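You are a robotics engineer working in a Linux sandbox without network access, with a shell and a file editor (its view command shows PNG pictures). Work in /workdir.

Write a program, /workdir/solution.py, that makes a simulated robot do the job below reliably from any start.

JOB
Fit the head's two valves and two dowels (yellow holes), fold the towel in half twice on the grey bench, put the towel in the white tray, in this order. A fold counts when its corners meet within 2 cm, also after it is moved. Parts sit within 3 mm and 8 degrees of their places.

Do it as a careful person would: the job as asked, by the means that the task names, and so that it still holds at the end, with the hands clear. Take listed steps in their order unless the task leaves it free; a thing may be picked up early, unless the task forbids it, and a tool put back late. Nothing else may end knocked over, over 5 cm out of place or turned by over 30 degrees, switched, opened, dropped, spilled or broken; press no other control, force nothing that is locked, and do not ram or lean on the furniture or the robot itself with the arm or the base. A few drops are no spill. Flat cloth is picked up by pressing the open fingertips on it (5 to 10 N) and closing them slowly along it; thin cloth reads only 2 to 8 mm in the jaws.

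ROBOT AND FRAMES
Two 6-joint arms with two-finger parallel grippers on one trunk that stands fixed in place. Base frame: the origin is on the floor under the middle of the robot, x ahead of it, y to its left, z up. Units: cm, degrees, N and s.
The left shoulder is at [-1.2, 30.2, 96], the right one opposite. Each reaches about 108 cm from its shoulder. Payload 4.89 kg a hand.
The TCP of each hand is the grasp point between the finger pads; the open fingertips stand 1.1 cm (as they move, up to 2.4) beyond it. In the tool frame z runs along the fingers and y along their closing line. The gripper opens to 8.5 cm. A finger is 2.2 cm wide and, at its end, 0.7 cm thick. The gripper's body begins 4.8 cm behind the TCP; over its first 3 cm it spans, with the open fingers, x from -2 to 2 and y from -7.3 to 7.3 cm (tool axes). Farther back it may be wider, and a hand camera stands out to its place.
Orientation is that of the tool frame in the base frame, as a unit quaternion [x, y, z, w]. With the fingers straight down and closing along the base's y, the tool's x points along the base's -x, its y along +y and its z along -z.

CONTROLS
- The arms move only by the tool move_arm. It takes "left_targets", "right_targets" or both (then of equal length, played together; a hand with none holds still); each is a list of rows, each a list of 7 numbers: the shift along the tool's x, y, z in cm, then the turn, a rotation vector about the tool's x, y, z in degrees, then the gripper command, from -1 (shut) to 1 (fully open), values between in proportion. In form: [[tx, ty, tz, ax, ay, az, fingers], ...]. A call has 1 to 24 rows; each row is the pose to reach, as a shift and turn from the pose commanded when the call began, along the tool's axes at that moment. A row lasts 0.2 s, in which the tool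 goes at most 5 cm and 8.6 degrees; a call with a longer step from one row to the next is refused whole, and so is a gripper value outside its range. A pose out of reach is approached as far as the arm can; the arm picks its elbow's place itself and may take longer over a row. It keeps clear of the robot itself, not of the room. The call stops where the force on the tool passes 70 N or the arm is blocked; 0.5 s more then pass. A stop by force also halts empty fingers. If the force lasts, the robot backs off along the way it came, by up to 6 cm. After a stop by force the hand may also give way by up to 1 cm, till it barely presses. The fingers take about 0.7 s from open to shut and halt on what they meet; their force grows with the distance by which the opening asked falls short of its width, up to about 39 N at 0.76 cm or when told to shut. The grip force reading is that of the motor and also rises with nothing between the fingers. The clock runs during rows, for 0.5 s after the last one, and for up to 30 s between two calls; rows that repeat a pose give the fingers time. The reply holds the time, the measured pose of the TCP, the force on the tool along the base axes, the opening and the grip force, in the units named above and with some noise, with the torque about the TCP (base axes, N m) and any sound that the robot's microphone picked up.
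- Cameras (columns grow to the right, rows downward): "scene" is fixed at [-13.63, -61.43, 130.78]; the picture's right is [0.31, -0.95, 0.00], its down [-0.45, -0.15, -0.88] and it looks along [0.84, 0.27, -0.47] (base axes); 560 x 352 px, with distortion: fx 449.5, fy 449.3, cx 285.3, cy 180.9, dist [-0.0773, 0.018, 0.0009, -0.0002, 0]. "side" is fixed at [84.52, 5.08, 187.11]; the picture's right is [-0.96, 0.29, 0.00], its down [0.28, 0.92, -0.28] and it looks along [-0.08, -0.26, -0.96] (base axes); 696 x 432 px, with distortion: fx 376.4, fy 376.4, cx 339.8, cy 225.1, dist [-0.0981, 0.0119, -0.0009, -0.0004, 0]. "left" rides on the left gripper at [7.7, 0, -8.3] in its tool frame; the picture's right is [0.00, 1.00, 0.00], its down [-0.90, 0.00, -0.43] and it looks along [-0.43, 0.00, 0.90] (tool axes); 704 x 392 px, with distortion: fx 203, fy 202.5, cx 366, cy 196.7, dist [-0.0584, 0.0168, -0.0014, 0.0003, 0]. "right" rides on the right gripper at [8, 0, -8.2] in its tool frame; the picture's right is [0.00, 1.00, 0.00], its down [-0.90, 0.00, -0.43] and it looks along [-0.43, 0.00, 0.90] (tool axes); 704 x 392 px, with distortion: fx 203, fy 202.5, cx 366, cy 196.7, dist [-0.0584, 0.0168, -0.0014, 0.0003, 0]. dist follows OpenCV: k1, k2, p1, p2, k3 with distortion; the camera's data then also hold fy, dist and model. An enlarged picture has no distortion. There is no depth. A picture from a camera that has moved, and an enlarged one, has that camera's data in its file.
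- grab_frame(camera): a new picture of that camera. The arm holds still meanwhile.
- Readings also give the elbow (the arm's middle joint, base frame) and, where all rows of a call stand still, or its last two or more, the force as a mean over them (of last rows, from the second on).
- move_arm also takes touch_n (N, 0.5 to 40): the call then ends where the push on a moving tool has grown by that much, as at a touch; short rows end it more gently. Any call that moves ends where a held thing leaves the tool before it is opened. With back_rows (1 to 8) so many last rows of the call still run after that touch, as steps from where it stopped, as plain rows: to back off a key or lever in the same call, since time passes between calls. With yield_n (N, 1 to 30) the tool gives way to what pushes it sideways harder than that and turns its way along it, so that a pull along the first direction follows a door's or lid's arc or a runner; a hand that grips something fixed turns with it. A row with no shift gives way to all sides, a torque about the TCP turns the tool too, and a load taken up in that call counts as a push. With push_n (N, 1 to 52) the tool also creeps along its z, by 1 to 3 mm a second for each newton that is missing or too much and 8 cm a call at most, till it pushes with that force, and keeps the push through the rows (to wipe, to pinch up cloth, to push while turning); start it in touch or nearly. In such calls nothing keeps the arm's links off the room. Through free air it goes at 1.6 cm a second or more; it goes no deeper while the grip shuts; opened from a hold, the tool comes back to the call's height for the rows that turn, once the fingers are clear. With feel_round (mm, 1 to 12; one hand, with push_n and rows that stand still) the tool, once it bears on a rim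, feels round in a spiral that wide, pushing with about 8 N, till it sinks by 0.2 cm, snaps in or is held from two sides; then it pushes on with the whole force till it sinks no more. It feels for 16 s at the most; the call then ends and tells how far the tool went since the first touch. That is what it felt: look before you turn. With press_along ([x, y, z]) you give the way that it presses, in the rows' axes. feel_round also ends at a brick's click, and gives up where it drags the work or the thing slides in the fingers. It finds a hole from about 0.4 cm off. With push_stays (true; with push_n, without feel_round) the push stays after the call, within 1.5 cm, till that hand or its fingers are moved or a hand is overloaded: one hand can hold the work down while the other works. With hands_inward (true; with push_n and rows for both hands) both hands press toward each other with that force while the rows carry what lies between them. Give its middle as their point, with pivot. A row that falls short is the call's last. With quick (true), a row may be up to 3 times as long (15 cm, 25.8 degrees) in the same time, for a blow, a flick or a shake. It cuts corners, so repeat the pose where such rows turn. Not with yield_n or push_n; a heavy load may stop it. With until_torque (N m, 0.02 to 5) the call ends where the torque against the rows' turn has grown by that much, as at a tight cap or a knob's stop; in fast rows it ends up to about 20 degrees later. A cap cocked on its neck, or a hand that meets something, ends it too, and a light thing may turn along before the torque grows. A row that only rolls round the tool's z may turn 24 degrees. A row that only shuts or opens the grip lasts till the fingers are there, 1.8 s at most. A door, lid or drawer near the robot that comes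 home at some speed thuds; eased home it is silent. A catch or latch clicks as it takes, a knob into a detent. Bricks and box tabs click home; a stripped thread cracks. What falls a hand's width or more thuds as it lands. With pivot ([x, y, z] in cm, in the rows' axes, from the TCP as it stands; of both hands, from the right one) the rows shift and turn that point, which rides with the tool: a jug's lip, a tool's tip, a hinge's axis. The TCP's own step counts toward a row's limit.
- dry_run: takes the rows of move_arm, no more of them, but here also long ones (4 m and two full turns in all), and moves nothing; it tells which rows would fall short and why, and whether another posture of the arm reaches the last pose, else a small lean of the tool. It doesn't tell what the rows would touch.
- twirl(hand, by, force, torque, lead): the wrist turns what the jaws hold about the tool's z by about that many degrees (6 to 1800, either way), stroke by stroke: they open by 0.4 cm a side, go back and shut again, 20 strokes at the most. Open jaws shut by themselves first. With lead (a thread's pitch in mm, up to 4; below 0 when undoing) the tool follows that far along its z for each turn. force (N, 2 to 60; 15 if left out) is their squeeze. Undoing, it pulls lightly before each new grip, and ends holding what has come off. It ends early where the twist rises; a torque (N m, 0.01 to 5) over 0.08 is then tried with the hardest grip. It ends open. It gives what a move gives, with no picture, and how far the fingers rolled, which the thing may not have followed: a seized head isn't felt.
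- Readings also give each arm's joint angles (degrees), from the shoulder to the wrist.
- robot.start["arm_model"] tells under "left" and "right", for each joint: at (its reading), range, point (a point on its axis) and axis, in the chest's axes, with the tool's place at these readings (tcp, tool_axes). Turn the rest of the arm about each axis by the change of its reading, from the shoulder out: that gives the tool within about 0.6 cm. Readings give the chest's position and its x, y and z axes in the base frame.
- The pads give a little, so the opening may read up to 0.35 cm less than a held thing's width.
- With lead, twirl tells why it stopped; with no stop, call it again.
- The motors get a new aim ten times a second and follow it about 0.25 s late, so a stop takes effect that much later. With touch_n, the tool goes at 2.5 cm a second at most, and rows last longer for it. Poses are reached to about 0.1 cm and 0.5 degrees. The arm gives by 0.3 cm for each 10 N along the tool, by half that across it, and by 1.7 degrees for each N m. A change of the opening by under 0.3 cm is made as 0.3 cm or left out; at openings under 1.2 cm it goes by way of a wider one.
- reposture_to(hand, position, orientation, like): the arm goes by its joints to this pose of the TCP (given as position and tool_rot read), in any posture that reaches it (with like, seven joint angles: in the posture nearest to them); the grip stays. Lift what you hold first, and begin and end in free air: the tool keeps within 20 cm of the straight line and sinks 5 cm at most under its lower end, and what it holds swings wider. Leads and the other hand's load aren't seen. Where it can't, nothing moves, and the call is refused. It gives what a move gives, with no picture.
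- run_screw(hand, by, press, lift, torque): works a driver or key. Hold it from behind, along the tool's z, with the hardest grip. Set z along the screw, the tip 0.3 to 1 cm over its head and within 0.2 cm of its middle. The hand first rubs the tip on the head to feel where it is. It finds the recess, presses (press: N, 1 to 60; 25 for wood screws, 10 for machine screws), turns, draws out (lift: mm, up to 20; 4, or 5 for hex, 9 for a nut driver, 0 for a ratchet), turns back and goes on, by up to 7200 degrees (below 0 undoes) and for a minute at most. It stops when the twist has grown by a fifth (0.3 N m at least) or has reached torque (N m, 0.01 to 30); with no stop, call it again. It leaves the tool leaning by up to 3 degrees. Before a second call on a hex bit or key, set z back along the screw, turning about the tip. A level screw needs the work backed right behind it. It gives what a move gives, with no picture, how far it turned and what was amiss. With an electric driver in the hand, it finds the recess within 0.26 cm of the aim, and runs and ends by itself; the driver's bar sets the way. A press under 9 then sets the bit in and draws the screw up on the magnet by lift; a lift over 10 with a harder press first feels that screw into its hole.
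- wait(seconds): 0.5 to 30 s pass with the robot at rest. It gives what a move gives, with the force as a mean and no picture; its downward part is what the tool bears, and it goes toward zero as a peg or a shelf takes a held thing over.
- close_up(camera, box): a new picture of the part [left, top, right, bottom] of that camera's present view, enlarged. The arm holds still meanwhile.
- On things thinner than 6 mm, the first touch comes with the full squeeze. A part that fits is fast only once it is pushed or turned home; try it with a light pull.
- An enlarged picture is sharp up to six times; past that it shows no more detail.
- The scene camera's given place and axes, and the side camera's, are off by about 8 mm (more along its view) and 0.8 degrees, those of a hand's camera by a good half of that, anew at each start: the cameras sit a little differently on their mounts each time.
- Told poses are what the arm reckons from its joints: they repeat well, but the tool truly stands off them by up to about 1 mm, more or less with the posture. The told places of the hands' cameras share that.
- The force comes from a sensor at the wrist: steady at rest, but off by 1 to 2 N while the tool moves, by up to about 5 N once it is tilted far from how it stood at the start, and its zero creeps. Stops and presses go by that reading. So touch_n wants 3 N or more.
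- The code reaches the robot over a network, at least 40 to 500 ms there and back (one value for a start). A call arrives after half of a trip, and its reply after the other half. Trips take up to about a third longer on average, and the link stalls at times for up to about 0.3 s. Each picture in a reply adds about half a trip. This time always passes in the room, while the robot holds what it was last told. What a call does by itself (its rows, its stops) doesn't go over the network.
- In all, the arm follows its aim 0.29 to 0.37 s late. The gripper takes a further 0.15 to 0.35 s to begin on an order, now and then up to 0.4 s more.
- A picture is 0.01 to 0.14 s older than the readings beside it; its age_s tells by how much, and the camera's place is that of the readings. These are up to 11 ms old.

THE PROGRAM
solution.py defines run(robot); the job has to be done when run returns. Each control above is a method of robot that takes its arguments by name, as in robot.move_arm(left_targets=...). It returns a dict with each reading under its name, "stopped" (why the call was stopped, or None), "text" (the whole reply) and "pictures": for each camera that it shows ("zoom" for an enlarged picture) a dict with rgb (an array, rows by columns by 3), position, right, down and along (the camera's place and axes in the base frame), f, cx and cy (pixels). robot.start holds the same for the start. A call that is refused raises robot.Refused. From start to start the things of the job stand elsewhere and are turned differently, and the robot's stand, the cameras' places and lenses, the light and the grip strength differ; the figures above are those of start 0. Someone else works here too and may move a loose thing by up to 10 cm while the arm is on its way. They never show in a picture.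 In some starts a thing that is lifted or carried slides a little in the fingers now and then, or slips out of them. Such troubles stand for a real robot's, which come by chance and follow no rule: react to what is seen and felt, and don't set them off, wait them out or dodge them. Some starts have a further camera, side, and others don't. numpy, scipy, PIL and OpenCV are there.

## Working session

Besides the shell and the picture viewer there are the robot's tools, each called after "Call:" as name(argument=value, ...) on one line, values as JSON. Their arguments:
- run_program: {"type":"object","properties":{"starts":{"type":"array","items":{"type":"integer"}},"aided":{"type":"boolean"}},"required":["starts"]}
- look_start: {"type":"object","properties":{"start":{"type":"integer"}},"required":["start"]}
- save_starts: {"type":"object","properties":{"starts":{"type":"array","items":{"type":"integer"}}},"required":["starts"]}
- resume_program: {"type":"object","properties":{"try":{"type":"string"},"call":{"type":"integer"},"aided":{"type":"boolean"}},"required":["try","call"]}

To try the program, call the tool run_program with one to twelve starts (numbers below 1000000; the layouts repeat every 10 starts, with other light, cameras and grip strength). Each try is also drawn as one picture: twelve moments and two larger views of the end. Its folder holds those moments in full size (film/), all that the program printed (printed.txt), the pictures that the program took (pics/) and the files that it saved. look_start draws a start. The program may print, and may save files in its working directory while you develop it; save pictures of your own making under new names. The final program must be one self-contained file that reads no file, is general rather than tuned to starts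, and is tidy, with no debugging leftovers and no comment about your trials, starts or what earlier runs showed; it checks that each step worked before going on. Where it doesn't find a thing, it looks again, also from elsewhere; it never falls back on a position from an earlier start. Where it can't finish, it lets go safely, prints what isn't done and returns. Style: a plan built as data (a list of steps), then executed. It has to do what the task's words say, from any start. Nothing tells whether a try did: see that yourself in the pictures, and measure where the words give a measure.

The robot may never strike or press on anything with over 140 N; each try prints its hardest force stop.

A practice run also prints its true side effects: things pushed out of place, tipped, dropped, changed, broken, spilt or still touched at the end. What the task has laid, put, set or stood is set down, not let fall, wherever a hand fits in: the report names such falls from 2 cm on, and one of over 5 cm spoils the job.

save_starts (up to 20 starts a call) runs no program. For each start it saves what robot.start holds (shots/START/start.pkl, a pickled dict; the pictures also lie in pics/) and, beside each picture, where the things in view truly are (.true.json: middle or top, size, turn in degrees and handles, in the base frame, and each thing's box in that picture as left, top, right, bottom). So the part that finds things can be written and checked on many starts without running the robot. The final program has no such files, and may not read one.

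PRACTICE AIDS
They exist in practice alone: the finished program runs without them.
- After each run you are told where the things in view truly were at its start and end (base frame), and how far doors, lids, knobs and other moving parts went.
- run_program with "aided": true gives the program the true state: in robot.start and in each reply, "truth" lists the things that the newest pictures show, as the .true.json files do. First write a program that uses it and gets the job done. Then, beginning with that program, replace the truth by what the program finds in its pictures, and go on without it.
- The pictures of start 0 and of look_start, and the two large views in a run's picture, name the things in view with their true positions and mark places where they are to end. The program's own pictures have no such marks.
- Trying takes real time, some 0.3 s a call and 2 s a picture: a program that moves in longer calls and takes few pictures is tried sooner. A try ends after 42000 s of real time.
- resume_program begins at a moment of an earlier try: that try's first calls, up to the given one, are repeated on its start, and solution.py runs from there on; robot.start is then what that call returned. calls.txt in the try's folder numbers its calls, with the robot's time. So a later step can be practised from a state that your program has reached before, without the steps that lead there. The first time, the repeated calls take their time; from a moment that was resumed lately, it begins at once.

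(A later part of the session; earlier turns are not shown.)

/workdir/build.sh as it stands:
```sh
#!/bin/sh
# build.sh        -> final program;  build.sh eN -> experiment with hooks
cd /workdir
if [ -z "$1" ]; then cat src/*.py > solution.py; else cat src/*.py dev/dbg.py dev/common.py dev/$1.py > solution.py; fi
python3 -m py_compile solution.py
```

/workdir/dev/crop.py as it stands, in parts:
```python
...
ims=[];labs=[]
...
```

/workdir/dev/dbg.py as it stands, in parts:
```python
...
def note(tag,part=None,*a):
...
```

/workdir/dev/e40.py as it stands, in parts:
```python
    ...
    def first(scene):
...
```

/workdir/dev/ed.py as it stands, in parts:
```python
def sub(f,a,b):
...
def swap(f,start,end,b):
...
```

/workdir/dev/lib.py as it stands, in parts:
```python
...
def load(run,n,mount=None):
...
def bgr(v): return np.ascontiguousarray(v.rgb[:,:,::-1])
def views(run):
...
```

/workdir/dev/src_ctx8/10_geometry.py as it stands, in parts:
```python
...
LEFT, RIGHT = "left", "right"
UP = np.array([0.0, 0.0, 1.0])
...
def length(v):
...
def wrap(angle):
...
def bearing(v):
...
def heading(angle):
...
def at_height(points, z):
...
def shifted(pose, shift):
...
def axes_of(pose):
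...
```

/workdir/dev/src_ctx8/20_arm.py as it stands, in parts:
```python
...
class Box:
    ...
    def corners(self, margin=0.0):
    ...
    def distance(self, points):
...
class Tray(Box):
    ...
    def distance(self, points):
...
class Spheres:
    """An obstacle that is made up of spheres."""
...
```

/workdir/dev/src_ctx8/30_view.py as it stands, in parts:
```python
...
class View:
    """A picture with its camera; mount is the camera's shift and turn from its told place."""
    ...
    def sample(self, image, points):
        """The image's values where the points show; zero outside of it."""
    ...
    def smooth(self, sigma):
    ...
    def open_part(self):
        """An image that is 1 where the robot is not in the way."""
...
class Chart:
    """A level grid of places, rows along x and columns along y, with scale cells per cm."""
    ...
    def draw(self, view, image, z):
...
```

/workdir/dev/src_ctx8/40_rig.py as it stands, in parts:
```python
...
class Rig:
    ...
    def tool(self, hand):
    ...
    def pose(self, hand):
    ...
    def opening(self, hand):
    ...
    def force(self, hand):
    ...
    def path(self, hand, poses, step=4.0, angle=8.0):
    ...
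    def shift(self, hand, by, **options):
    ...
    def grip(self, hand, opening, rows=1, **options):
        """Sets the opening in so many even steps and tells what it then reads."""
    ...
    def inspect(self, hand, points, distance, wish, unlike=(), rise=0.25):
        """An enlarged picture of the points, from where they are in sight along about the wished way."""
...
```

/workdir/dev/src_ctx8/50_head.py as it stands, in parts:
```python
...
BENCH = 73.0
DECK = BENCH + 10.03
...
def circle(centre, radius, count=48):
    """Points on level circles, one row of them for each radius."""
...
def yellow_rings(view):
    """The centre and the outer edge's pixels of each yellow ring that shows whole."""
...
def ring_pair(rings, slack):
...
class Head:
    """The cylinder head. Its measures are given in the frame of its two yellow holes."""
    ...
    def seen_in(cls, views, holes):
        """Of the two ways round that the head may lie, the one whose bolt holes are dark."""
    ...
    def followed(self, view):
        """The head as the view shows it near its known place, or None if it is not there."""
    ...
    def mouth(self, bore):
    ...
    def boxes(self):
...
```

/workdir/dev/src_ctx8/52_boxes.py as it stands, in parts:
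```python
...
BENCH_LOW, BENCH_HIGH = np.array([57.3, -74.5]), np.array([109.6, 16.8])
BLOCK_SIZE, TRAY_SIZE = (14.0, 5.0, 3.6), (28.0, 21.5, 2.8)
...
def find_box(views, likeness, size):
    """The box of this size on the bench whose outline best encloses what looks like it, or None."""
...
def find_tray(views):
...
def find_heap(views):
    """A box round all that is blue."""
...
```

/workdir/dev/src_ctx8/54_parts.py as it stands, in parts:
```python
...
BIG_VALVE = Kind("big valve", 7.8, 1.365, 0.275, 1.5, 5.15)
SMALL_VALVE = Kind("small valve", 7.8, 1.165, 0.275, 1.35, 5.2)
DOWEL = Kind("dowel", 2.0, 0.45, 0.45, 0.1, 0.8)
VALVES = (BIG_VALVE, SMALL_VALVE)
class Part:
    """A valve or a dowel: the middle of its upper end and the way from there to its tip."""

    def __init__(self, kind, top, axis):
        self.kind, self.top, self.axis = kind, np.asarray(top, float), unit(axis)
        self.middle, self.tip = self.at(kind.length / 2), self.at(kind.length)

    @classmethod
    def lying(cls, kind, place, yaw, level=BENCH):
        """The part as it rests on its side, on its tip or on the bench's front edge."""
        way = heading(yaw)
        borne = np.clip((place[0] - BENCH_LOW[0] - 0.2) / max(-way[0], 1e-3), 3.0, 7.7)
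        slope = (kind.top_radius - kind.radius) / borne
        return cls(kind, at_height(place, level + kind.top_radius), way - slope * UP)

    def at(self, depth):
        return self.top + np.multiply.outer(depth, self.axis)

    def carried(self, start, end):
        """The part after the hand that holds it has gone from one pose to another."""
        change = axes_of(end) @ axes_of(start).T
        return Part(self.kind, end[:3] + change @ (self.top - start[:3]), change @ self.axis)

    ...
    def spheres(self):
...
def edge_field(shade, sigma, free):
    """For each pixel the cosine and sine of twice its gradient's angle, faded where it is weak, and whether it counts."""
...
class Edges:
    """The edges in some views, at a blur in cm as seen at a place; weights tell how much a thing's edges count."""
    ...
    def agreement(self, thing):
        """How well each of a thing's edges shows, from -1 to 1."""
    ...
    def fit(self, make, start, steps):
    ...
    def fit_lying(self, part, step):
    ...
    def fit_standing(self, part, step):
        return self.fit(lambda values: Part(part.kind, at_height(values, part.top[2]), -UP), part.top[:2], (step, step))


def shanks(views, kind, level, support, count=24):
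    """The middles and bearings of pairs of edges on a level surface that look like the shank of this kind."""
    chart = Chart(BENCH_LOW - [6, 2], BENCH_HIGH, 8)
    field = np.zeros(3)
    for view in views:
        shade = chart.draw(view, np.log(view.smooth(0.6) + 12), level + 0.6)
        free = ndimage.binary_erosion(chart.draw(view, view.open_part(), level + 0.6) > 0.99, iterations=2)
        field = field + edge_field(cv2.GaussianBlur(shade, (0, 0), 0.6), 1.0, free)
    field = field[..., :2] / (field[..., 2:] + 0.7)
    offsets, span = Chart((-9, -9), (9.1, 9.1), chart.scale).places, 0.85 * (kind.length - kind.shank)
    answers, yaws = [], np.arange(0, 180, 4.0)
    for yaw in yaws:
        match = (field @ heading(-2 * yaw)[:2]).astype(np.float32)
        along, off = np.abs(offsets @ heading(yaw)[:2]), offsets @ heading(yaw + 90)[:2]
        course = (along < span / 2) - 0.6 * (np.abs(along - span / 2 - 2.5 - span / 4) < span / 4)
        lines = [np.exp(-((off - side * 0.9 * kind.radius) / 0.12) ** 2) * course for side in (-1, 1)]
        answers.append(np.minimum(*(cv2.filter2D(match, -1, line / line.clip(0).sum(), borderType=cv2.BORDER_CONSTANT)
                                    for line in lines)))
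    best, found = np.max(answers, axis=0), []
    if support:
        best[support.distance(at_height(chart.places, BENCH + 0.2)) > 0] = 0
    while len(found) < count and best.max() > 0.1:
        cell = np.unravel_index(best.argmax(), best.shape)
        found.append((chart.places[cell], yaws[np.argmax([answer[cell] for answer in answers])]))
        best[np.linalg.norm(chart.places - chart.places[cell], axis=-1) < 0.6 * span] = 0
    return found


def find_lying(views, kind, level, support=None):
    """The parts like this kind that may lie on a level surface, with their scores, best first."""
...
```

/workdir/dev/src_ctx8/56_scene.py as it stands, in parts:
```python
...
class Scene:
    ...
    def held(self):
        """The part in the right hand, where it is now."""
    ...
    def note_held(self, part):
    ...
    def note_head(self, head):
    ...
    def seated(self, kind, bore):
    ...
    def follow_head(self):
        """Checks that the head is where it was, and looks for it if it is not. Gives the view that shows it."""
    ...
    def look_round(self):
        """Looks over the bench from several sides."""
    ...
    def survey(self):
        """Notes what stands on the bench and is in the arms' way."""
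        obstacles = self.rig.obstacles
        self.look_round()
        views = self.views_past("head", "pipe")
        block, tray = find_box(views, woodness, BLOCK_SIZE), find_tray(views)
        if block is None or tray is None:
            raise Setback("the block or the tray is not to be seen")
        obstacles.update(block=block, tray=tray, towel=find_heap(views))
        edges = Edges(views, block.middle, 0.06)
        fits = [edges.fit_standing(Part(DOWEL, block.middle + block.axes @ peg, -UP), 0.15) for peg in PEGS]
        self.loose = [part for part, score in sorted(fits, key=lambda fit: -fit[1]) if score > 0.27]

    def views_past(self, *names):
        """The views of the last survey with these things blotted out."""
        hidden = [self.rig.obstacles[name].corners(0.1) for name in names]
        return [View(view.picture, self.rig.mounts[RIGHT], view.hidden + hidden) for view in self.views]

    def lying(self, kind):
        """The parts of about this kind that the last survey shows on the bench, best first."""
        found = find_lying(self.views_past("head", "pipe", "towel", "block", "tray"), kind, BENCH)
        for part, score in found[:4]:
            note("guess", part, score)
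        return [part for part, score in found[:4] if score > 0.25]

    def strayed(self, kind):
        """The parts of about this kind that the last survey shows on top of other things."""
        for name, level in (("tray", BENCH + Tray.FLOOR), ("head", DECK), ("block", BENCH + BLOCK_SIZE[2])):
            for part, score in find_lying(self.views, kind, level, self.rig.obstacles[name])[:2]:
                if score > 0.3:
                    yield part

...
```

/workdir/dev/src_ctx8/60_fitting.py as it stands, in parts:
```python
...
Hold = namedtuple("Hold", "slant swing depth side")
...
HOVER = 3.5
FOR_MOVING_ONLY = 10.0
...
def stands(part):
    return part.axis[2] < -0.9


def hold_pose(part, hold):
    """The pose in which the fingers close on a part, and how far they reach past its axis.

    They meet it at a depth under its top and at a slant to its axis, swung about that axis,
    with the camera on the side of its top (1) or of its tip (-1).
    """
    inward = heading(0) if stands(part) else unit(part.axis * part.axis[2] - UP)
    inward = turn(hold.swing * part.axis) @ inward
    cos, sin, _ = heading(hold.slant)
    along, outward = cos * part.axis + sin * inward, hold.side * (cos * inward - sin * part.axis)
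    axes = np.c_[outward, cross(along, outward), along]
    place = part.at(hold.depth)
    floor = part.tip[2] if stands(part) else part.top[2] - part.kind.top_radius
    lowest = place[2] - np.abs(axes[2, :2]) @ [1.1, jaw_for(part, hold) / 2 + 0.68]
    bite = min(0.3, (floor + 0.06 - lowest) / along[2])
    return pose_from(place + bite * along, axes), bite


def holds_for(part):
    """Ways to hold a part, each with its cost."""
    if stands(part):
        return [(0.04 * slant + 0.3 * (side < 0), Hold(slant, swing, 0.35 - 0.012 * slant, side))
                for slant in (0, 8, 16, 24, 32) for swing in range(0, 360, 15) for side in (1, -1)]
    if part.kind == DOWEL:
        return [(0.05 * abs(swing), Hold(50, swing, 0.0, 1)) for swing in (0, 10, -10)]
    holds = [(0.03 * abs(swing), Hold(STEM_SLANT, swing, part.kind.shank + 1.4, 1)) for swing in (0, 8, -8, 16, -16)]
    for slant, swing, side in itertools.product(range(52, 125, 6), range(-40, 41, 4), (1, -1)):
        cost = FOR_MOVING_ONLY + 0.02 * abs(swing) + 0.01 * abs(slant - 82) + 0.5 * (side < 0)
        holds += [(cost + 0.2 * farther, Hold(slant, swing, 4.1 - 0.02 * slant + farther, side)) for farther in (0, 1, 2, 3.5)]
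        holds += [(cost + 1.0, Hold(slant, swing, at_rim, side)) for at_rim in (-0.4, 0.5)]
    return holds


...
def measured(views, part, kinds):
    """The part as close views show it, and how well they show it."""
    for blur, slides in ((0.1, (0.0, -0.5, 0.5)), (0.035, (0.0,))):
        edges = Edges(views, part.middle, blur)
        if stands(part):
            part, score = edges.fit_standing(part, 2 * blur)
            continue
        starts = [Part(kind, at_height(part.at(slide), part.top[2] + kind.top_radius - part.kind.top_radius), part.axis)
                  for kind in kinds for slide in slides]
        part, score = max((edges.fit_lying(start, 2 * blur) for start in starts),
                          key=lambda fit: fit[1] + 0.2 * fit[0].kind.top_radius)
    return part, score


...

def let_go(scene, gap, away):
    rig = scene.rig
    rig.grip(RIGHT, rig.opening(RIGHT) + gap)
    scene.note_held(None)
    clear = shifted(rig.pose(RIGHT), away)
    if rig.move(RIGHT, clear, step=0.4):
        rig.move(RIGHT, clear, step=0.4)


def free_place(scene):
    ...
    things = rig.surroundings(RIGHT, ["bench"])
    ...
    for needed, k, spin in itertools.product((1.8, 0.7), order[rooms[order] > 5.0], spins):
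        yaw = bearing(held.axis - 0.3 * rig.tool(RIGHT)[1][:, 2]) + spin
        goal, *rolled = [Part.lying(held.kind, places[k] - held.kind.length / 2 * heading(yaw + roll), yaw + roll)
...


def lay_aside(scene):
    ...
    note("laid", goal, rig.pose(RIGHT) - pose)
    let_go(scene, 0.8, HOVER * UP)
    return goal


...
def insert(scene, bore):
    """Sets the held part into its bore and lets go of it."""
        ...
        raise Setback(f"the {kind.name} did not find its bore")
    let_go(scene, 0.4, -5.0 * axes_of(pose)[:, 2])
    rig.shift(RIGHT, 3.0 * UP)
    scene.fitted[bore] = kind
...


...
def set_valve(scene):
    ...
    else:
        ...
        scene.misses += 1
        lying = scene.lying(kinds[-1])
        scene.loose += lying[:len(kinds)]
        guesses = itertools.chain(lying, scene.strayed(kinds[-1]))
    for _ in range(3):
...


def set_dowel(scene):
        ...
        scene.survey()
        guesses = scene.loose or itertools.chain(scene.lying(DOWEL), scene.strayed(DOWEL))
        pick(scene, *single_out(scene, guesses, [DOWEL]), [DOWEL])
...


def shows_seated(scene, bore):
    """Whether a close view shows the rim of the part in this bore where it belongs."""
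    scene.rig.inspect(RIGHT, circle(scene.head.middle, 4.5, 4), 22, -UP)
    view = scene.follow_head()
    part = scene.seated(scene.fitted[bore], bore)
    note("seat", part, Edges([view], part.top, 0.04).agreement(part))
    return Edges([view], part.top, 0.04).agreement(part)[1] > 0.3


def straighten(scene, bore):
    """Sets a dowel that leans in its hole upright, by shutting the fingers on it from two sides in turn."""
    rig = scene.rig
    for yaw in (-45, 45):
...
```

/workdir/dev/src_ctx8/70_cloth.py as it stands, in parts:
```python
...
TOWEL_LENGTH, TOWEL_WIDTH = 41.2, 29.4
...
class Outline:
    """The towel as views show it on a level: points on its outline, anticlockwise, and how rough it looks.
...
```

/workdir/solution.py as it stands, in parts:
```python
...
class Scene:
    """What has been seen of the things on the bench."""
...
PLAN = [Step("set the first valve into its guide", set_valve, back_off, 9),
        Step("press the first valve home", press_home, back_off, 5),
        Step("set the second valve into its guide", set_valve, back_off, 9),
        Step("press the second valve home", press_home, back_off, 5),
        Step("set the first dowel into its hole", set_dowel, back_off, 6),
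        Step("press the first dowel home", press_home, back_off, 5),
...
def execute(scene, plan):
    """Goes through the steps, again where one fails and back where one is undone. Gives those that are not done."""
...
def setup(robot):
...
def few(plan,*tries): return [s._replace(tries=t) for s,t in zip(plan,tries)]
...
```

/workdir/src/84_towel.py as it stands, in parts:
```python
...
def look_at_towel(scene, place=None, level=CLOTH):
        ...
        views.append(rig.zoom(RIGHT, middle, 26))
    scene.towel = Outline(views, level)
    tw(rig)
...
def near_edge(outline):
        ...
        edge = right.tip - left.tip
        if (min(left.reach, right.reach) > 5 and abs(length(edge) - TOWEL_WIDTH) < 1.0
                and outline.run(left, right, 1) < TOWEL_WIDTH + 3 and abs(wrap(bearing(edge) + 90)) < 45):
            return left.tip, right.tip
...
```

```bash
cd /workdir && cat dev/crop.py dev/dowels.py; cat > /tmp/s1.py <<'EOF'
import sys; sys.path.insert(0,'/workdir/dev')
from lib import *
import re
rows=[];ims=[]
for d in sorted(glob.glob('/workdir/runs/079_*'))+sorted(glob.glob('/workdir/runs/067_*')):
    log=open(d+'/log.txt').read().splitlines()
    cal=[l for l in log if ' calibrated ' in l]
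    if not cal: continue
    vals=[float(x) for x in re.findall(r'-?\d+\.\d+',cal[0])]
    holes=at_height(np.reshape(vals[:4],(2,2)),DECK)
    for l in log:
        m=re.match(r'(\d+) \d+s seat (small|big) valve',l)
        if not m: continue
        n=max(k for k in views(os.path.basename(d)) if k<=int(m[1]))
        v=load(d,n)
        pair=ring_pair(yellow_rings(v),0.5)
        if not pair: print('nopair',d,n); continue
        head=Head.seen_in([v],at_height([c for c,_ in pair],DECK)); head=head.followed(v) or head
        out=[]
        for bore,kind in (('big guide',BIG_VALVE),('small guide',SMALL_VALVE)):
            part=Part(kind, head.mouth(bore)+(kind.length-kind.sunk)*UP,-UP)
            there=any('lapped' in t['name'] and length(part.middle-t['centre'])<0.6 for t in v.d['truth'])
            g=v.smooth(1.0)[...,1]
            face=np.median(v.sample(g,circle(part.top,[0.3,0.5,0.7]))); deck=np.median(v.sample(g,circle(head.middle,[3.3,3.6])))
            lo=np.percentile(v.sample(g,circle(part.top,[0.1,0.3,0.5,0.7,0.85])),10)
            out.append(f"{kind.name[:3]} {int(there)} {face:.0f}/{lo:.0f}/{deck:.0f}={face/deck:.2f}")
        print(d[-7:],n,*out)
        if len(ims)<60: ims.append(cv2.resize(bgr(v),(200,200)))
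while len(ims)%10: ims.append(0*ims[0])
cv2.imwrite('/tmp/m.png',np.vstack([np.hstack(ims[i:i+10]) for i in range(0,len(ims),10)])[:800,:1600])
EOF
python3 /tmp/s1.py
```

```text
import sys; sys.path.insert(0,'/workdir/dev')
from lib import *
# crop.py cols radius_cm run:n,n@x,y ...
ims=[];labs=[]
if os.path.exists('/tmp/m.png'): os.remove('/tmp/m.png')
for a in sys.argv[3:]:
    a,p=a.split('@'); run,ns=a.split(':'); p=np.array([*map(float,p.split(',')),74.])[:3]
    for n in ns.split(','):
        v=load(run,int(n)); c=v.project(p); r=float(sys.argv[2])*v.focal[0]/length(p-v.place)
        d=v.project(p+[1,0,0])-c; M=cv2.getRotationMatrix2D((float(c[0]),float(c[1])),bearing(d)+90,170/r); M[:,2]+=170-c
        im=cv2.warpAffine(bgr(v),M,(340,340),flags=cv2.INTER_CUBIC)
        ims.append((255*(im/255.)**0.7).astype(np.uint8)); labs.append(f'{run}:{n}')
mont(ims,'/tmp/m.png',int(sys.argv[1]),1.0,labs)
import glob,re,sys
for f in sorted(glob.glob('/workdir/runs/*/log.txt')):
    if len(sys.argv)>1 and not any(('/'+a) in f for a in sys.argv[1:]): continue
    on=False; row=[]
    for l in open(f):
        if 'STEP' in l:
            if 'set the' in l or 'spread' in l:
                if row: print(f.split('/')[-2],' | '.join(row))
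                row=[]
            on='dowel' in l
            continue
        if not on: continue
        w=l.split(); 
        n=[float(x) for x in re.findall(r'-?\d+\.?\d*',l.split(' ',3)[-1])] if len(w)>3 else []
        if len(w)>3 and w[2]=='hold' and len(n)>2: row.append('sl%d'%n[1])
        if len(w)>3 and w[2] in('touch','felt'): row.append('%s %.2f,%.2f,%.2f F%.0f,%.0f'%(w[2][0],*n[:3],*n[6:8]))
        if len(w)>3 and w[2]=='seat' and 'tilt' in w: row.append('tilt'+w[w.index('tilt')+1])
        if 'SETBACK' in l: row.append('SB')
    if row: print(f.split('/')[-2],' | '.join(row))
start26 77 big 0 1/1/82=0.02 sma 1 15/9/82=0.18
start26 87 big 0 9/2/156=0.06 sma 1 92/63/156=0.59
start26 145 big 1 222/183/174=1.27 sma 1 98/66/174=0.56
start26 154 big 1 232/178/158=1.47 sma 1 91/61/158=0.58
start60 60 big 0 18/8/218=0.08 sma 1 152/121/218=0.70
start60 69 big 0 9/1/130=0.07 sma 1 83/59/130=0.64
start60 115 big 1 236/188/157=1.50 sma 1 107/75/157=0.68
start60 124 big 1 236/179/136=1.74 sma 1 89/65/136=0.65
start61 67 big 1 253/197/179=1.41 sma 0 6/1/179=0.03
start61 76 big 1 154/113/120=1.29 sma 0 7/2/120=0.06
start61 141 big 1 234/177/156=1.50 sma 1 110/77/156=0.70
start61 150 big 1 159/122/115=1.38 sma 1 96/71/115=0.84
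start62 80 big 1 42/33/81=0.52 sma 0 1/0/81=0.01
start62 89 big 1 214/165/174=1.23 sma 0 9/2/174=0.05
start62 155 big 1 242/187/193=1.25 sma 1 138/106/193=0.71
start62 164 big 1 211/163/171=1.24 sma 1 117/84/171=0.68
start63 82 big 0 15/2/174=0.09 sma 1 94/57/174=0.54
start63 91 big 0 14/3/173=0.08 sma 1 98/65/173=0.57
start63 161 big 0 12/0/194=0.06 sma 1 134/104/194=0.69
start63 167 big 0 16/3/186=0.08 sma 1 107/72/186=0.57
start64 94 big 1 241/201/199=1.21 sma 0 14/6/199=0.07
start64 103 big 1 189/150/137=1.38 sma 0 9/1/137=0.06
start65 57 big 0 5/2/116=0.04 sma 1 69/43/116=0.60
start65 67 big 0 7/2/151=0.04 sma 1 99/67/151=0.66
start65 157 big 1 214/170/129=1.65 sma 1 60/46/129=0.47
start65 166 big 1 138/86/91=1.51 sma 1 62/41/91=0.68
start66 73 big 0 3/0/108=0.03 sma 1 17/13/108=0.16
start66 82 big 0 18/3/195=0.09 sma 1 128/92/195=0.65
start66 137 big 1 248/232/211=1.18 sma 1 147/115/211=0.70
start66 146 big 1 255/245/211=1.20 sma 1 138/101/211=0.65
start67 58 big 0 11/2/179=0.06 sma 1 106/75/179=0.59
start67 67 big 0 2/0/99=0.02 sma 1 58/43/99=0.59
start67 191 big 1 229/185/163=1.41 sma 1 100/76/163=0.61
start67 200 big 1 157/113/104=1.51 sma 1 60/47/104=0.58
start68 82 big 0 10/4/181=0.05 sma 1 140/110/181=0.77
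start68 91 big 0 8/1/112=0.07 sma 1 73/55/112=0.65
start68 135 big 1 209/154/139=1.50 sma 1 105/78/139=0.75
start68 144 big 1 216/160/111=1.95 sma 1 74/57/111=0.67
start69 61 big 0 22/6/232=0.09 sma 1 175/133/232=0.75
start69 70 big 0 9/2/167=0.05 sma 1 119/98/167=0.71
start69 132 big 1 98/54/112=0.88 sma 1 15/13/112=0.13
start69 141 big 1 241/200/168=1.43 sma 1 116/93/168=0.69
start46 78 big 0 1/0/75=0.01 sma 1 12/11/75=0.16
start46 87 big 0 12/0/169=0.07 sma 1 100/66/169=0.59
start46 148 big 1 255/236/207=1.23 sma 1 145/112/207=0.70
start46 157 big 1 255/208/179=1.42 sma 1 106/71/179=0.59
start47 59 big 0 19/10/201=0.09 sma 1 155/114/201=0.77
start47 68 big 0 4/1/146=0.03 sma 1 109/84/146=0.75
start47 127 big 1 253/202/192=1.32 sma 1 116/81/192=0.61
start47 136 big 1 207/157/147=1.41 sma 1 110/86/147=0.75
start49 75 big 0 9/2/177=0.05 sma 1 126/93/177=0.71
start49 84 big 0 4/1/125=0.03 sma 1 83/65/125=0.66
start49 144 big 1 101/65/85=1.19 sma 1 9/9/85=0.11
start49 153 big 1 194/153/126=1.53 sma 1 78/63/126=0.62
```

```bash
cd /workdir && rm -rf dev/src_ctx9 && cp -r src dev/src_ctx9 && cat > dev/p1.py <<'EOF'
from ed import *
# --- standing parts
sub('54_parts.py','''    def at(self, depth):''','''    @classmethod
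    def standing(cls, kind, place, level=BENCH):
        """The part as it stands on end, a valve on its face."""
        if kind in VALVES:
            return cls(kind, at_height(place, level), UP)
        return cls(kind, at_height(place, level + kind.length), -UP)

    def at(self, depth):''')
sub('54_parts.py','''        return self.fit(lambda values: Part(part.kind, at_height(values, part.top[2]), -UP), part.top[:2], (step, step))
''','''        return self.fit(lambda values: Part(part.kind, at_height(values, part.top[2]), part.axis),
                        part.top[:2], (step, step))
''')
swap('54_parts.py','def shanks(',None,'''def charted_edges(views, z):
    """A chart of the bench, and the edges that the views show on it at this height."""
    chart, field = Chart(BENCH_LOW - [6, 2], BENCH_HIGH, 8), np.zeros(3)
    for view in views:
        shade = chart.draw(view, np.log(view.smooth(0.6) + 12), z)
        free = ndimage.binary_erosion(chart.draw(view, view.open_part(), z) > 0.99, iterations=2)
        field = field + edge_field(cv2.GaussianBlur(shade, (0, 0), 0.6), 1.0, free)
    return chart, (field[..., :2] / (field[..., 2:] + 0.7)).astype(np.float32)


def filtered(image, kernel):
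    return cv2.filter2D(image.astype(np.float32), -1, kernel, borderType=cv2.BORDER_CONSTANT)


def peaks(chart, values, support, apart, count):
    """The cells, on the support if there is one, that have the highest values and lie this far apart."""
    values, cells = values.copy(), []
    if support:
        values[support.distance(at_height(chart.places, BENCH + 0.2)) > 0] = 0
    while len(cells) < count and values.max() > 0.1:
        cells.append(np.unravel_index(values.argmax(), values.shape))
        values[np.linalg.norm(chart.places - chart.places[cells[-1]], axis=-1) < apart] = 0
    return cells


def shanks(views, kind, level, support):
    """The middles and bearings of pairs of edges on a level surface that look like the shank of this kind."""
    chart, field = charted_edges(views, level + 0.6)
    offsets, span = Chart((-9, -9), (9.1, 9.1), chart.scale).places, 0.85 * (kind.length - kind.shank)
    answers, yaws = [], np.arange(0, 180, 4.0)
    for yaw in yaws:
        match = field @ heading(-2 * yaw)[:2]
        along, off = np.abs(offsets @ heading(yaw)[:2]), offsets @ heading(yaw + 90)[:2]
        course = (along < span / 2) - 0.6 * (np.abs(along - span / 2 - 2.5 - span / 4) < span / 4)
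        lines = [np.exp(-((off - side * 0.9 * kind.radius) / 0.12) ** 2) * course for side in (-1, 1)]
        answers.append(np.minimum(*(filtered(match, line / line.clip(0).sum()) for line in lines)))
    return [(chart.places[cell], yaws[np.argmax([answer[cell] for answer in answers])])
            for cell in peaks(chart, np.max(answers, axis=0), support, 0.6 * span, 24)]


def rims(views, kind, level, support):
    """The middles of round edges that look like the rim of a part of this kind that stands on a level surface."""
    chart, field = charted_edges(views, Part.standing(kind, BENCH_LOW, level).top[2])
    x, y = np.moveaxis(Chart((-2, -2), (2.1, 2.1), chart.scale).places, -1, 0)
    ring, twice = np.exp(-((np.hypot(x, y) - kind.top_radius) / 0.2) ** 2), 2 * np.arctan2(y, x)
    answer = filtered(field[..., 1], ring * np.sin(twice)) - filtered(field[..., 0], ring * np.cos(twice))
    return [chart.places[cell] for cell in peaks(chart, answer / ring.sum(), support, 2.0, 10)]


def find_parts(views, kind, level, support=None):
    """The parts like this kind that may lie or stand on a level surface, with their scores, best first."""
    edges = Edges(views, at_height((BENCH_LOW + BENCH_HIGH) / 2, level), 0.1)
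    found = [edges.fit_standing(Part.standing(kind, middle, level), 0.2) for middle in rims(views, kind, level, support)]
    for (middle, yaw), flip in itertools.product(shanks(views, kind, level, support), (0, 180)):
        guesses = [Part.lying(kind, middle - share * kind.length * heading(yaw + flip)[:2], yaw + flip, level)
                   for share in np.arange(0.3, 0.9, 0.03)]
        found.append(edges.fit_lying(max(guesses, key=edges.score), 0.2))
    distinct = []
    for part, score in sorted(found, key=lambda fit: -fit[1]):
        if (np.all((BENCH_LOW + 0.3 < part.top[:2]) & (part.top[:2] < BENCH_HIGH - 0.3))
                and all(Spheres(other.spheres()).distance(part.spheres()[:, :3]).min() > 0.1 for other, _ in distinct)):
            distinct.append((part, score))
    return distinct


''')
sub('56_scene.py','found = find_lying(','found = find_parts(')
sub('56_scene.py','in find_lying(','in find_parts(')
sub('60_fitting.py','return part.axis[2] < -0.9','return abs(part.axis[2]) > 0.9')
sub('60_fitting.py','floor = part.tip[2] if stands(part)','floor = min(part.top[2], part.tip[2]) if stands(part)')
sub('60_fitting.py','''    if stands(part):
        return [(0.04''','''    if stands(part) and part.kind in VALVES:
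        return [(FOR_MOVING_ONLY + 0.02 * slant + 0.3 * (side > 0), Hold(slant, swing, 6.2, side))
                for slant in (120, 130, 140, 150) for swing in range(0, 360, 15) for side in (1, -1)]
    if stands(part):
        return [(0.04''')
swap('60_fitting.py','''        if stands(part):
            part, score = edges.fit_standing''','''    return part, score
''','''        if stands(part):
            fits = [edges.fit_standing(Part(kind, part.top, part.axis), 2 * blur) for kind in kinds]
        else:
            level = part.top[2] - part.kind.top_radius
            fits = [edges.fit_lying(Part(kind, at_height(part.at(slide), level + kind.top_radius), part.axis), 2 * blur)
                    for kind in kinds for slide in slides]
        part, score = max(fits, key=lambda fit: fit[1] + 0.2 * fit[0].kind.top_radius)
''')
EOF
python3 dev/p1.py; tr -d "[]'" < runs/079_start64/log.txt | cut -c1-150 | sed -n 1,60p
cat > /tmp/s2.py <<'EOF'
import sys; sys.path.insert(0,'/workdir/dev')
from lib import *
import re,time
def survey(d,n,kind):
    vs=[k for k in views(os.path.basename(d)) if k<=n][-7:]
    V=[load(d,k) for k in vs]; tr=V[-2].d['truth']
    alltr={ (t['name'],tuple(t['centre'])):t for v in V for t in v.d['truth'] if 'centre' in t}
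    pair=ring_pair(yellow_rings(V[-1]),0.5)
    if not pair: return
    head=Head.seen_in([V[-1]],at_height([c for c,_ in pair],DECK)); V=V[:6]
    ob=head.boxes()
    past=lambda: [View(v.picture,v.d['mount'],list(v.hidden)+[b.corners(0.1) for b in ob.values()]) for v in V]
    P=past(); ob.update(block=find_box(P,woodness,BLOCK_SIZE),tray=find_tray(P),towel=find_heap(P))
    t0=time.time(); found=find_parts(past(),kind,BENCH)
    def tag(p):
        ts=[t for t in alltr.values() if 'lapped' in t['name'] or 'dowel' in t['name']]
        return '*' if min(length(p.middle-t['centre']) for t in ts)<1 else ''
    print(d[-7:],n,kind.name[:3],'%.0fs'%(time.time()-t0),[('S' if stands(p) else 'L')+'%.2f'%s+tag(p) for p,s in found[:5]],'bestS',['%.2f'%s+tag(p) for p,s in found if stands(p)][:2],flush=True)
jobs=[]
for d in sorted(glob.glob('/workdir/runs/079_*')):
    seen=[]
    for l in open(d+'/log.txt'):
        m=re.match(r'(\d+) \d+s guess (small|big) valve',l)
        if m and int(m[1]) not in seen and len(seen)<4:
            seen.append(int(m[1])); jobs.append((d,int(m[1]),BIG_VALVE if m[2]=='big' else SMALL_VALVE))
from multiprocessing import Pool
cv2.setNumThreads(1)
with Pool(os.cpu_count()) as p: p.starmap(survey,jobs)
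EOF
nproc; python3 /tmp/s2.py
```

```text
1 2s STEP set the first valve into its guide
15 22s calibrated 12 65.73, -31.53, 73.56, -36.13, -0.03, 0.28, 0.3, -0.26, 0.0, 0.31 0.07, 0.21
28 39s guess small valve < small -0.02, 0.04, 0.02 tilt 83 83 > 0.66
28 39s guess small valve < big l -0.2, -0.11, -0.08 tilt 82 83 > 0.49
28 39s guess small valve < small -13.25, -3.33, -0.27 tilt 83 79 > 0.25
28 39s guess small valve < dowel 9.19, 12.11, -3.88 tilt 0 83 > 0.2
33 54s close small valve < small 0.02, 0.05, 0.02 tilt 83 83 > 0.66
38 59s hold 0.38 55, 0, 2.75, 1
41 71s last small valve < small 0.02, 0.05, 0.02 tilt 83 83 > 0.63
42 74s down 0.0, -0.01, 0.03, -0.0, 0.03, -0.14 -1.5, 1.3, 0.2
45 79s in hand small valve < small 0.01, -0.02, -0.04 tilt 83 83 > 0.55 0.6 0.15, -0.04, -0.04, 0.16 0.0, 0.64, 0.31
   46 stopped in row 5 (right hand): the held thing left the tool; the commanded pose is now the measured one {}
46 82s SETBACK Setback(the right hand did not arrive (stopped in row 5 (right hand): the held thing left the tool; the commanded pose is now the measu
47 83s STEP set the first valve into its guide
60 100s guess small valve < big l 0.09, 0.09, -0.08 tilt 82 83 > 0.48
60 100s guess small valve < dowel -9.91, -12.91, -4.22 tilt 0 78 > 0.26
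60 100s guess small valve < big l 30.03, 28.13, -0.08 tilt 82 83 > 0.21
60 100s guess small valve < dowel 9.63, 12.19, -3.88 tilt 0 83 > 0.21
65 114s close small valve < big l -0.03, 0.14, -0.08 tilt 82 83 > 0.46
70 121s hold 0.92 55, 8, 2.75, 1
73 133s last big valve < big l -0.03, 0.08, 0.02 tilt 82 82 > 0.56
73 133s hold 1.11 55, 16, 2.9, 1
75 134s last big valve < big l -0.03, 0.08, 0.02 tilt 82 82 > 0.51
76 138s down 0.05, 0.04, 0.05, 0.03, 0.04, 0.14 0.0, 2.1, 1.6
79 142s in hand big valve < big l -0.03, 0.07, -0.01 tilt 82 82 > 0.59 0.59 -0.01, -0.02, 0.02, -0.02 0.0, 0.58, 0.65
81 147s lookout 74.62, -35.81, 91.45, -12.13, 53.7, -77.27 0.05
82 147s in hand big valve < big l 0.02, -0.05, 0.07 tilt 1 0 > 0.52 0.52 0.04, 0.0, 0.13, 0.05 0.0, 0.57, 0.41
86 155s touch 0.02, 0.02, 0.01, 0.07, 0.3, 0.11 3.3, -2.2, 0.4
87 157s felt 0.04, 0.01, 0.01, -0.04, 0.77, 0.05 2.8, -2.4, 8.9
   88 stopped in row 8 (right hand): it sank and bears again, or is held from two sides; the commanded pose is now t {the right tool went since the fi
88 168s felt 0.0, -0.03, -1.92, 2.9, -2.22, -0.79 1.9, -0.4, 1.2
91 174s STEP press the first valve home
94 176s seat big valve < big l -0.04, 0.09, -0.02 tilt 0 0 > -0.02, 0.73, 0.22
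98 189s pressed -0.1 -0.4, 1.1, 8.3
99 192s pressed -0.09 -0.3, 0.5, 2.8
103 195s seat big valve < big l -0.08, 0.15, -0.02 tilt 0 0 > 0.06, 0.73, 0.02
103 195s STEP set the second valve into its guide
116 216s guess small valve < small 31.46, -7.83, -3.18 tilt 180 83 > 0.3
116 216s guess small valve < big l 38.91, -6.33, -4.08 tilt 0 83 > 0.19
116 216s guess small valve < small 19.85, -8.37, -3.18 tilt 180 83 > 0.18
116 216s guess small valve < big l 7.06, -9.55, -4.08 tilt 0 83 > 0.17
121 232s close small valve < small 31.67, -8.45, -3.18 tilt 180 83 > 0.28
125 245s close small valve < small 31.88, -0.42, -2.78 tilt 180 83 > 0.17
130 254s close small valve < big l 34.48, -10.29, -3.68 tilt 0 83 > 0.28
134 266s close small valve < big l -5.55, -4.93, 5.95 tilt 0 83 > 0.29
134 266s SETBACK Setback(no part is where one seemed to be) 
135 271s STEP set the second valve into its guide
148 292s guess small valve < small 25.6, -4.17, -3.18 tilt 180 83 > 0.39
148 292s guess small valve < big l 39.71, 45.3, -4.08 tilt 0 83 > 0.29
148 292s guess small valve < dowel -9.9, -12.88, -4.22 tilt 0 78 > 0.27
148 292s guess small valve < big l 39.21, -6.9, -4.08 tilt 0 83 > 0.24
153 307s close small valve < small 25.5, -4.05, -3.18 tilt 180 83 > 0.17
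158 319s close small valve < big l 39.65, 45.42, -4.08 tilt 0 83 > 0.23
162 328s close small valve < dowel -9.96, -13.01, -4.27 tilt 0 78 > 0.21
166 344s close small valve < small 31.9, -0.39, -2.78 tilt 180 83 > 0.16
171 356s close small valve < small 32.71, 19.63, -2.78 tilt 180 83 > 0.21
171 356s SETBACK Setback(no part is where one seemed to be) 
172 367s STEP set the second valve into its guide
180 384s drawn 0.0, 1.0, 0.0 69.7, -28.72, 82.46, 0.0, -0.16, -90.0 -0.3, -4.8, 2.7
198 411s guess small valve < small 26.17, -3.94, -3.18 tilt 180 83 > 0.33
2
start26 28 sma 6s ['L0.59*', 'L0.56*', 'L0.30', 'L0.24', 'L0.20'] bestS ['0.10', '0.04']
start61 28 sma 6s ['L0.48*', 'L0.44*', 'L0.29', 'L0.26', 'L0.24'] bestS ['0.12', '0.11']
start61 89 sma 6s ['L0.46*', 'L0.31', 'L0.19', 'L0.17', 'L0.16'] bestS ['0.11', '0.09']
start26 100 big 6s ['L0.57*', 'L0.25', 'L0.20', 'L0.19', 'L0.17'] bestS ['0.15', '0.13']
start62 28 sma 6s ['L0.47*', 'L0.38', 'L0.34', 'L0.32*', 'L0.22'] bestS ['0.02', '-0.00']
start60 28 sma 6s ['L0.65*', 'L0.45*', 'L0.28', 'L0.25', 'L0.22'] bestS ['0.18', '0.10']
start62 102 sma 6s ['L0.62*', 'L0.38', 'L0.28', 'L0.26', 'L0.16'] bestS ['0.14', '0.13']
start60 82 big 6s ['L0.49*', 'L0.35', 'L0.27', 'L0.27', 'L0.26'] bestS ['0.18', '0.14']
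start63 28 sma 6s ['L0.61*', 'L0.43*', 'L0.29', 'L0.22', 'S0.20'] bestS ['0.20', '0.16']
start64 28 sma 6s ['L0.66*', 'L0.49*', 'L0.25', 'L0.20', 'L0.17'] bestS ['0.13', '0.07']
start64 60 sma 6s ['S0.61*', 'L0.48*', 'L0.26', 'L0.21', 'L0.21'] bestS ['0.61*', '0.10']
start63 104 big 7s ['L0.43*', 'S0.38', 'L0.35', 'S0.27', 'L0.20'] bestS ['0.38', '0.27']
start64 116 sma 6s ['S0.59*', 'L0.30', 'L0.19', 'L0.18', 'L0.17'] bestS ['0.59*', '0.16']
start63 181 big 6s ['L0.35', 'L0.32', 'S0.19', 'L0.17', 'L0.17'] bestS ['0.19', '0.17']
start64 148 sma 6s ['S0.63*', 'L0.39', 'L0.29', 'L0.27', 'L0.24'] bestS ['0.63*', '0.16']
start63 228 big 6s ['L0.33', 'L0.27', 'S0.26', 'S0.19', 'L0.17'] bestS ['0.26', '0.19']
start65 28 sma 6s ['L0.66*', 'L0.54*', 'L0.32', 'S0.27', 'L0.22'] bestS ['0.27', '0.13']
start66 95 big 6s ['L0.60*', 'L0.32', 'L0.27', 'L0.26', 'L0.23'] bestS ['0.13', '0.13']
start65 80 big 6s ['L0.52*', 'L0.37', 'L0.27', 'S0.21', 'L0.19'] bestS ['0.21', '0.10']
start67 28 sma 6s ['L0.57*', 'L0.47*', 'S0.35', 'L0.33*', 'L0.33'] bestS ['0.35', '0.14']
start65 107 big 6s ['L0.55*', 'L0.36', 'L0.18', 'L0.17', 'L0.15'] bestS ['0.14', '0.10']
start67 80 big 6s ['L0.56*', 'L0.30', 'L0.24', 'L0.20', 'L0.18'] bestS ['0.11', '0.05']
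start66 28 sma 6s ['L0.65*', 'L0.58*', 'L0.32', 'L0.20', 'L0.20'] bestS ['0.13', '0.11']
start68 28 sma 6s ['L0.66*', 'L0.53*', 'L0.38', 'L0.36', 'L0.27'] bestS ['0.27', '0.18']
start68 104 big 6s ['L0.57*', 'L0.38', 'L0.31', 'L0.28', 'S0.23'] bestS ['0.23', '0.16']
start69 28 sma 6s ['L0.60*', 'L0.49*', 'L0.39', 'S0.18', 'L0.16'] bestS ['0.18', '0.14']
start69 83 big 6s ['L0.53*', 'L0.38', 'L0.16', 'L0.16', 'L0.15'] bestS ['0.15', '0.12']
```

```bash
cd /workdir && cat > dev/p1.py <<'EOF'
from ed import *
swap('60_fitting.py','def let_go(','''    scene.note_held(None)
    clear''','''def let_go(scene, away):
    """Opens the fingers a little, higher up if something hinders them, and takes them away."""
    rig = scene.rig
    wide = rig.opening(RIGHT) + 0.8
    if rig.grip(RIGHT, wide) < wide - 0.25:
        rig.shift(RIGHT, 0.3 * UP)
        rig.grip(RIGHT, wide + 0.3)
    note("let go", None, wide, rig.opening(RIGHT), rig.force(RIGHT))
''')
sub('60_fitting.py','let_go(scene, 0.8, HOVER * UP)','let_go(scene, HOVER * UP)')
sub('60_fitting.py','''    let_go(scene, 0.4, -5.0 * axes_of(pose)[:, 2])
''','''    if rig.pose(RIGHT)[2] < pose[2] - 1.4:
        rig.shift(RIGHT, (pose[2] - 1.25 - rig.pose(RIGHT)[2]) * UP, step=0.2)
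    let_go(scene, -5.0 * axes_of(pose)[:, 2] - 0.2 * UP)
''')
sub('60_fitting.py','bearing(held.axis - 0.3 * rig.tool(RIGHT)[1][:, 2])','bearing(held.axis + 0.3 * held.axis[2] * rig.tool(RIGHT)[1][:, 2])')
swap('60_fitting.py','def shows_seated(','def straighten(','''def shows_seated(scene, bore):
    """Whether a close view shows the rim of the part in this bore where it belongs, and no black port within it."""
    scene.rig.inspect(RIGHT, circle(scene.head.middle, 4.5, 4), 22, -UP)
    view = scene.follow_head()
    part, shade = scene.seated(scene.fitted[bore], bore), view.smooth(1.0)[..., 1]
    face = np.percentile(view.sample(shade, circle(part.top, [0.1, 0.3, 0.5, 0.7, 0.85])), 10)
    deck = np.median(view.sample(shade, circle(scene.head.middle, [3.3, 3.6])))
    note("seat", part, Edges([view], part.top, 0.04).agreement(part), face / deck)
    return Edges([view], part.top, 0.04).agreement(part)[1] > 0.3 and (part.kind == DOWEL or face > 0.07 * deck)


''')
sub('56_scene.py','def lying(self, kind):','def on_bench(self, kind):')
sub('60_fitting.py','''        lying = scene.lying(kinds[-1])
        scene.loose += lying[:len(kinds)]
        guesses = itertools.chain(lying, scene.strayed(kinds[-1]))''','''        on_bench = scene.on_bench(kinds[-1])
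        scene.loose += on_bench[:len(kinds)]
        guesses = itertools.chain(on_bench, scene.strayed(kinds[-1]))''')
sub('60_fitting.py','scene.lying(DOWEL)','scene.on_bench(DOWEL)')
# views past things
swap('56_scene.py','    def views_past(','    def on_bench(','''    def blotted(self, views, *names):
        """The right camera's views with these things blotted out."""
        hidden = [self.rig.obstacles[name].corners(0.1) for name in names]
        return [View(view.picture, self.rig.mounts[RIGHT], view.hidden + hidden) for view in views]

''')
sub('56_scene.py','''        self.look_round()
        views = self.views_past("head", "pipe")''','''        views = self.blotted(self.look_round(), "head", "pipe")''')
sub('56_scene.py','self.views_past("head", "pipe", "towel", "block", "tray")','self.blotted(self.views, "head", "pipe", "towel", "block", "tray")')
sub('84_towel.py','scene.towel = Outline(views, level)','scene.towel = Outline(scene.blotted(views, "head", "pipe"), level)')
sub('84_towel.py','''        if (min(left.reach, right.reach) > 5 and abs(length(edge) - TOWEL_WIDTH) < 1.0
''','''        askew = max(abs(wrap(corner.inward - bearing(edge) - angle)) for corner, angle in ((left, 45), (right, 135)))
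        if (min(left.reach, right.reach) > 5 and abs(length(edge) - TOWEL_WIDTH) < 1.0 and askew < 10
''')
EOF
python3 dev/p1.py; grep -n "views_past\|find_lying\|\.lying(" src/*.py dev/e3[3-9].py dev/e4*.py; cat dev/e42.py dev/res.sh; grep calibrated runs/079_start6[345]/log.txt; sed -n '100,106p;149,153p' runs/079_start64/calls.txt | cut -c1-100
```

```text
src/54_parts.py:104:        return self.fit(lambda values: Part.lying(part.kind, values, values[2], level),
src/54_parts.py:166:        guesses = [Part.lying(kind, middle - share * kind.length * heading(yaw + flip)[:2], yaw + flip, level)
src/60_fitting.py:191:        goal, *rolled = [Part.lying(held.kind, places[k] - held.kind.length / 2 * heading(yaw + roll), yaw + roll)
# resume with free hands, finding everything anew: append FOLDS,FACING,TRIES
def run(robot):
    rig=setup(robot); rig.obstacles={}; scene=Scene(rig)
    rig.travel(LEFT,REST[LEFT]); scene.survey()
    rig.obstacles.pop('towel')
    scene.folds,scene.facing,scene.spreads=FOLDS,FACING,0
    look_at_towel(scene,find_heap(scene.views).middle)
    plan=few(PLAN[8:],*TRIES); first=0 if FOLDS is None else FOLDS+1
    def skip(k):
        act=plan[k].action; n=[0]
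        def f(scene):
            n[0]+=1
            if n[0]>1: act(scene)
        return plan[k]._replace(action=f,tries=plan[k].tries+1)
    execute(scene,[skip(k) if k<first else plan[k] for k in range(len(plan))])
#!/bin/sh
# res.sh FOLDS FACING TRIES   (resume with free hands)
cd /workdir; ./build.sh e42; echo "FOLDS,FACING,TRIES=$1,$2,($3,)" >> solution.py; tail -1 solution.py
runs/079_start63/log.txt:15 21s calibrated 12 [68.87, -42.55, 74.01, -35.07, 0.5, 0.5, 0.51, -0.22, -0.15, 0.34] [0.09, 0.23]
runs/079_start64/log.txt:15 22s calibrated 12 [65.73, -31.53, 73.56, -36.13, -0.03, 0.28, 0.3, -0.26, 0.0, 0.31] [0.07, 0.21]
runs/079_start65/log.txt:15 22s calibrated 12 [70.52, -51.26, 77.94, -46.02, 0.04, 0.29, 0.29, 0.25, 0.28, 0.65] [0.07, 0.26]
100 193.6 s move_arm
101 195.2 s move_arm
102 195.3 s close_up
103 195.4 s close_up
104 198.7 s move_arm
105 198.8 s close_up
106 203.3 s move_arm
149 302.6 s move_arm
150 304.2 s move_arm
151 304.3 s close_up
152 306.8 s move_arm
153 306.9 s close_up
```

```bash
cd /workdir && cat > dev/e48.py <<'EOF'
# resume fitting with free hands: append FITTED,FIRST,LAST
def run(robot):
    rig=setup(robot); rig.obstacles={}; scene=Scene(rig)
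    scene.fitted=FITTED
    execute(scene,few(PLAN[FIRST:LAST],*[3]*8))
EOF
./build.sh e48; echo 'FITTED,FIRST,LAST={"big guide":BIG_VALVE},2,4' >> solution.py
```

```text
(no output)
```

Call:
resume_program(try="079_start64", call=103, aided=true)

```text
start 64: the program ran to its end; ended at 359 s after 88 calls; force stops 0; side effects: none; picture: runs/082_start64/film.png
truly, at the start (base frame, cm): scraped cylinder head middle [68.7, -32.7, 78.0], turned 25.0 degrees; big lapped valve middle [78.5, -69.7, 73.8], turned 129.0 degrees; small lapped valve middle [70.9, -66.8, 73.7], turned -114.0 degrees; dowel sleeve middle [66.5, -54.1, 77.6], turned -72.0 degrees; dowel sleeve middle [67.5, -57.3, 77.6], turned -72.0 degrees; towel middle [80.1, -4.1, 75.0], its own corners [[80.7, -8.8, 73.1], [91.7, -9.0, 76.1], [86.3, 2.3, 73.1], [65.4, 0.1, 73.1]], 32% lying open; grey bench top [83.4, -28.8, 73.0], turned -90.0 degrees; white tray top [96.7, -55.9, 73.4], turned -91.0 degrees; valve block middle [71.6, -54.3, 75.2], turned -72.0 degrees
truly, at the end (base frame, cm): scraped cylinder head middle [68.8, -32.8, 78.0], turned 24.0 degrees; big lapped valve middle [69.3, -32.6, 77.8], turned -149.0 degrees; small lapped valve middle [70.5, -35.4, 77.8], turned -57.0 degrees; dowel sleeve middle [66.5, -54.1, 77.6], turned -72.0 degrees; dowel sleeve middle [67.5, -57.3, 77.6], turned -72.0 degrees; towel middle [80.1, -4.1, 75.0], its own corners [[80.7, -8.8, 73.1], [91.7, -9.0, 76.1], [86.3, 2.3, 73.1], [65.4, 0.1, 73.1]], 32% lying open; grey bench top [83.4, -28.8, 73.0], turned -90.0 degrees; white tray top [96.7, -55.9, 73.4], turned -91.0 degrees; valve block middle [71.6, -54.3, 75.2], turned -72.0 degrees; white tray middle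 [96.7, -55.9, 74.4], turned -91.0 degrees
```

```bash
cd /workdir && d=$(ls -d runs/* | tail -1); tr -d "[]'" < $d/log.txt | cut -c1-150; cat > dev/e47.py <<'EOF'
def run(robot):
    rig=setup(robot); rig.asked[RIGHT]=0.0; rig.obstacles={}; scene=Scene(rig)
    rig.mounts[RIGHT]=np.array([0.5, 0.5, 0.51, -0.22, -0.15, 0.34]); scene.fitted={"small guide":SMALL_VALVE}
    scene.note_head(Head(at_height([[68.87, -42.55],[74.01, -35.07]],DECK)))
    pose=shifted(rig.pose(RIGHT),1.88*UP)
    if rig.pose(RIGHT)[2] < pose[2] - 1.4:
        rig.shift(RIGHT, (pose[2] - 1.25 - rig.pose(RIGHT)[2]) * UP, step=0.2)
    note('up',None,rig.pose(RIGHT)-pose,rig.force(RIGHT))
    let_go(scene, -5.0 * axes_of(pose)[:, 2] - 0.2 * UP)
    rig.shift(RIGHT, 3.0 * UP)
    scene.fitted["big guide"]=BIG_VALVE; scene.note_head(scene.head)
    execute(scene,few(PLAN[3:4],1))
EOF
./build.sh e47
```

```text
0 195s STEP set the second valve into its guide
14 216s calibrated 12 65.73, -31.57, 73.57, -36.16, 0.05, 0.34, 0.31, -0.13, -0.19, 0.19 0.07, 0.2
27 233s guess small valve < small -0.02, 0.04, 0.0 tilt 180 180 > 0.57
27 233s guess small valve < dowel -9.94, -13.02, -4.26 tilt 0 78 > 0.28
27 233s guess small valve < big l 6.52, -9.48, -4.08 tilt 0 83 > 0.21
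27 233s guess small valve < dowel 1.79, -1.22, -3.88 tilt 0 83 > 0.2
31 245s close small valve < small -0.08, 0.08, 0.0 tilt 180 180 > 0.51
36 251s hold 12.82 120, 225, 6.2, -1
39 259s last small valve < small -0.08, 0.09, 0.0 tilt 180 180 > 0.49
40 262s down -0.01, -0.06, 0.0, 0.04, -0.15, 0.13 2.9, 3.0, 3.7
43 266s in hand small valve < small 0.03, 0.05, 0.0 tilt 180 180 > 0.07 0.09 0.06, -0.14, 0.06, 0.09 0.0, 0.1, 0.0
46 282s in hand small valve < small -0.05, -0.03, -0.04 tilt 83 83 > 0.08 0.05 0.05, 0.07, 0.06, 0.02 0.0, 0.11, 0.0
47 286s laid small valve < small -0.01, 0.02, -0.48 tilt 83 83 > 0.0, -0.05, 0.46, 0.01, 0.32, 0.12
48 287s let go 1.33 1.29 1.6, -1.9, 0.3
53 295s close small valve < small -0.04, 0.09, 0.02 tilt 83 83 > 0.69
54 295s hold 0.48 55, 0, 2.75, 1
57 303s last small valve < small 0.0, 0.06, 0.02 tilt 83 83 > 0.71
58 306s down -0.01, 0.01, -0.07, -0.09, -0.07, 0.06 -0.8, 2.1, 1.5
61 310s in hand small valve < small -0.03, 0.04, -0.03 tilt 83 83 > 0.56 0.49 0.01, 0.03, 0.03, 0.19 0.0, 0.61, 0.43
63 316s lookout 72.28, -31.5, 91.4, -24.28, -49.25, 63.76 0.11
64 316s in hand small valve < small -0.03, 0.09, 0.06 tilt 0 0 > 0.61 0.6 -0.02, 0.06, -0.03, 0.02 0.0, 0.61, 0.63
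68 324s touch -0.05, -0.02, 0.02, -0.11, 0.07, -0.05 1.4, 3.2, 3.8
69 326s felt -0.03, -0.01, 0.02, -0.21, 0.02, -0.05 0.8, 3.1, 5.9
   70 stopped in row 8 (right hand): it sank and bears again, or is held from two sides; the commanded pose is now t {the right tool went since the fi
70 331s felt -0.05, -0.14, -1.96, 0.87, 0.56, -0.61 1.5, 2.8, 3.4
72 334s let go 1.33 1.29 0.7, 4.9, 3.2
74 339s STEP press the second valve home
77 341s seat small valve < small -0.01, 0.09, -0.07 tilt 0 0 > 0.15, 0.64, 0.41 0.6200000047683716
81 353s pressed -0.05 -2.2, 0.6, 6.9
82 355s pressed -0.05 -1.4, 0.3, 4.6
86 359s seat small valve < small -0.1, 0.07, -0.07 tilt 0 0 > -0.0, 0.58, 0.16 0.7200000286102295
```

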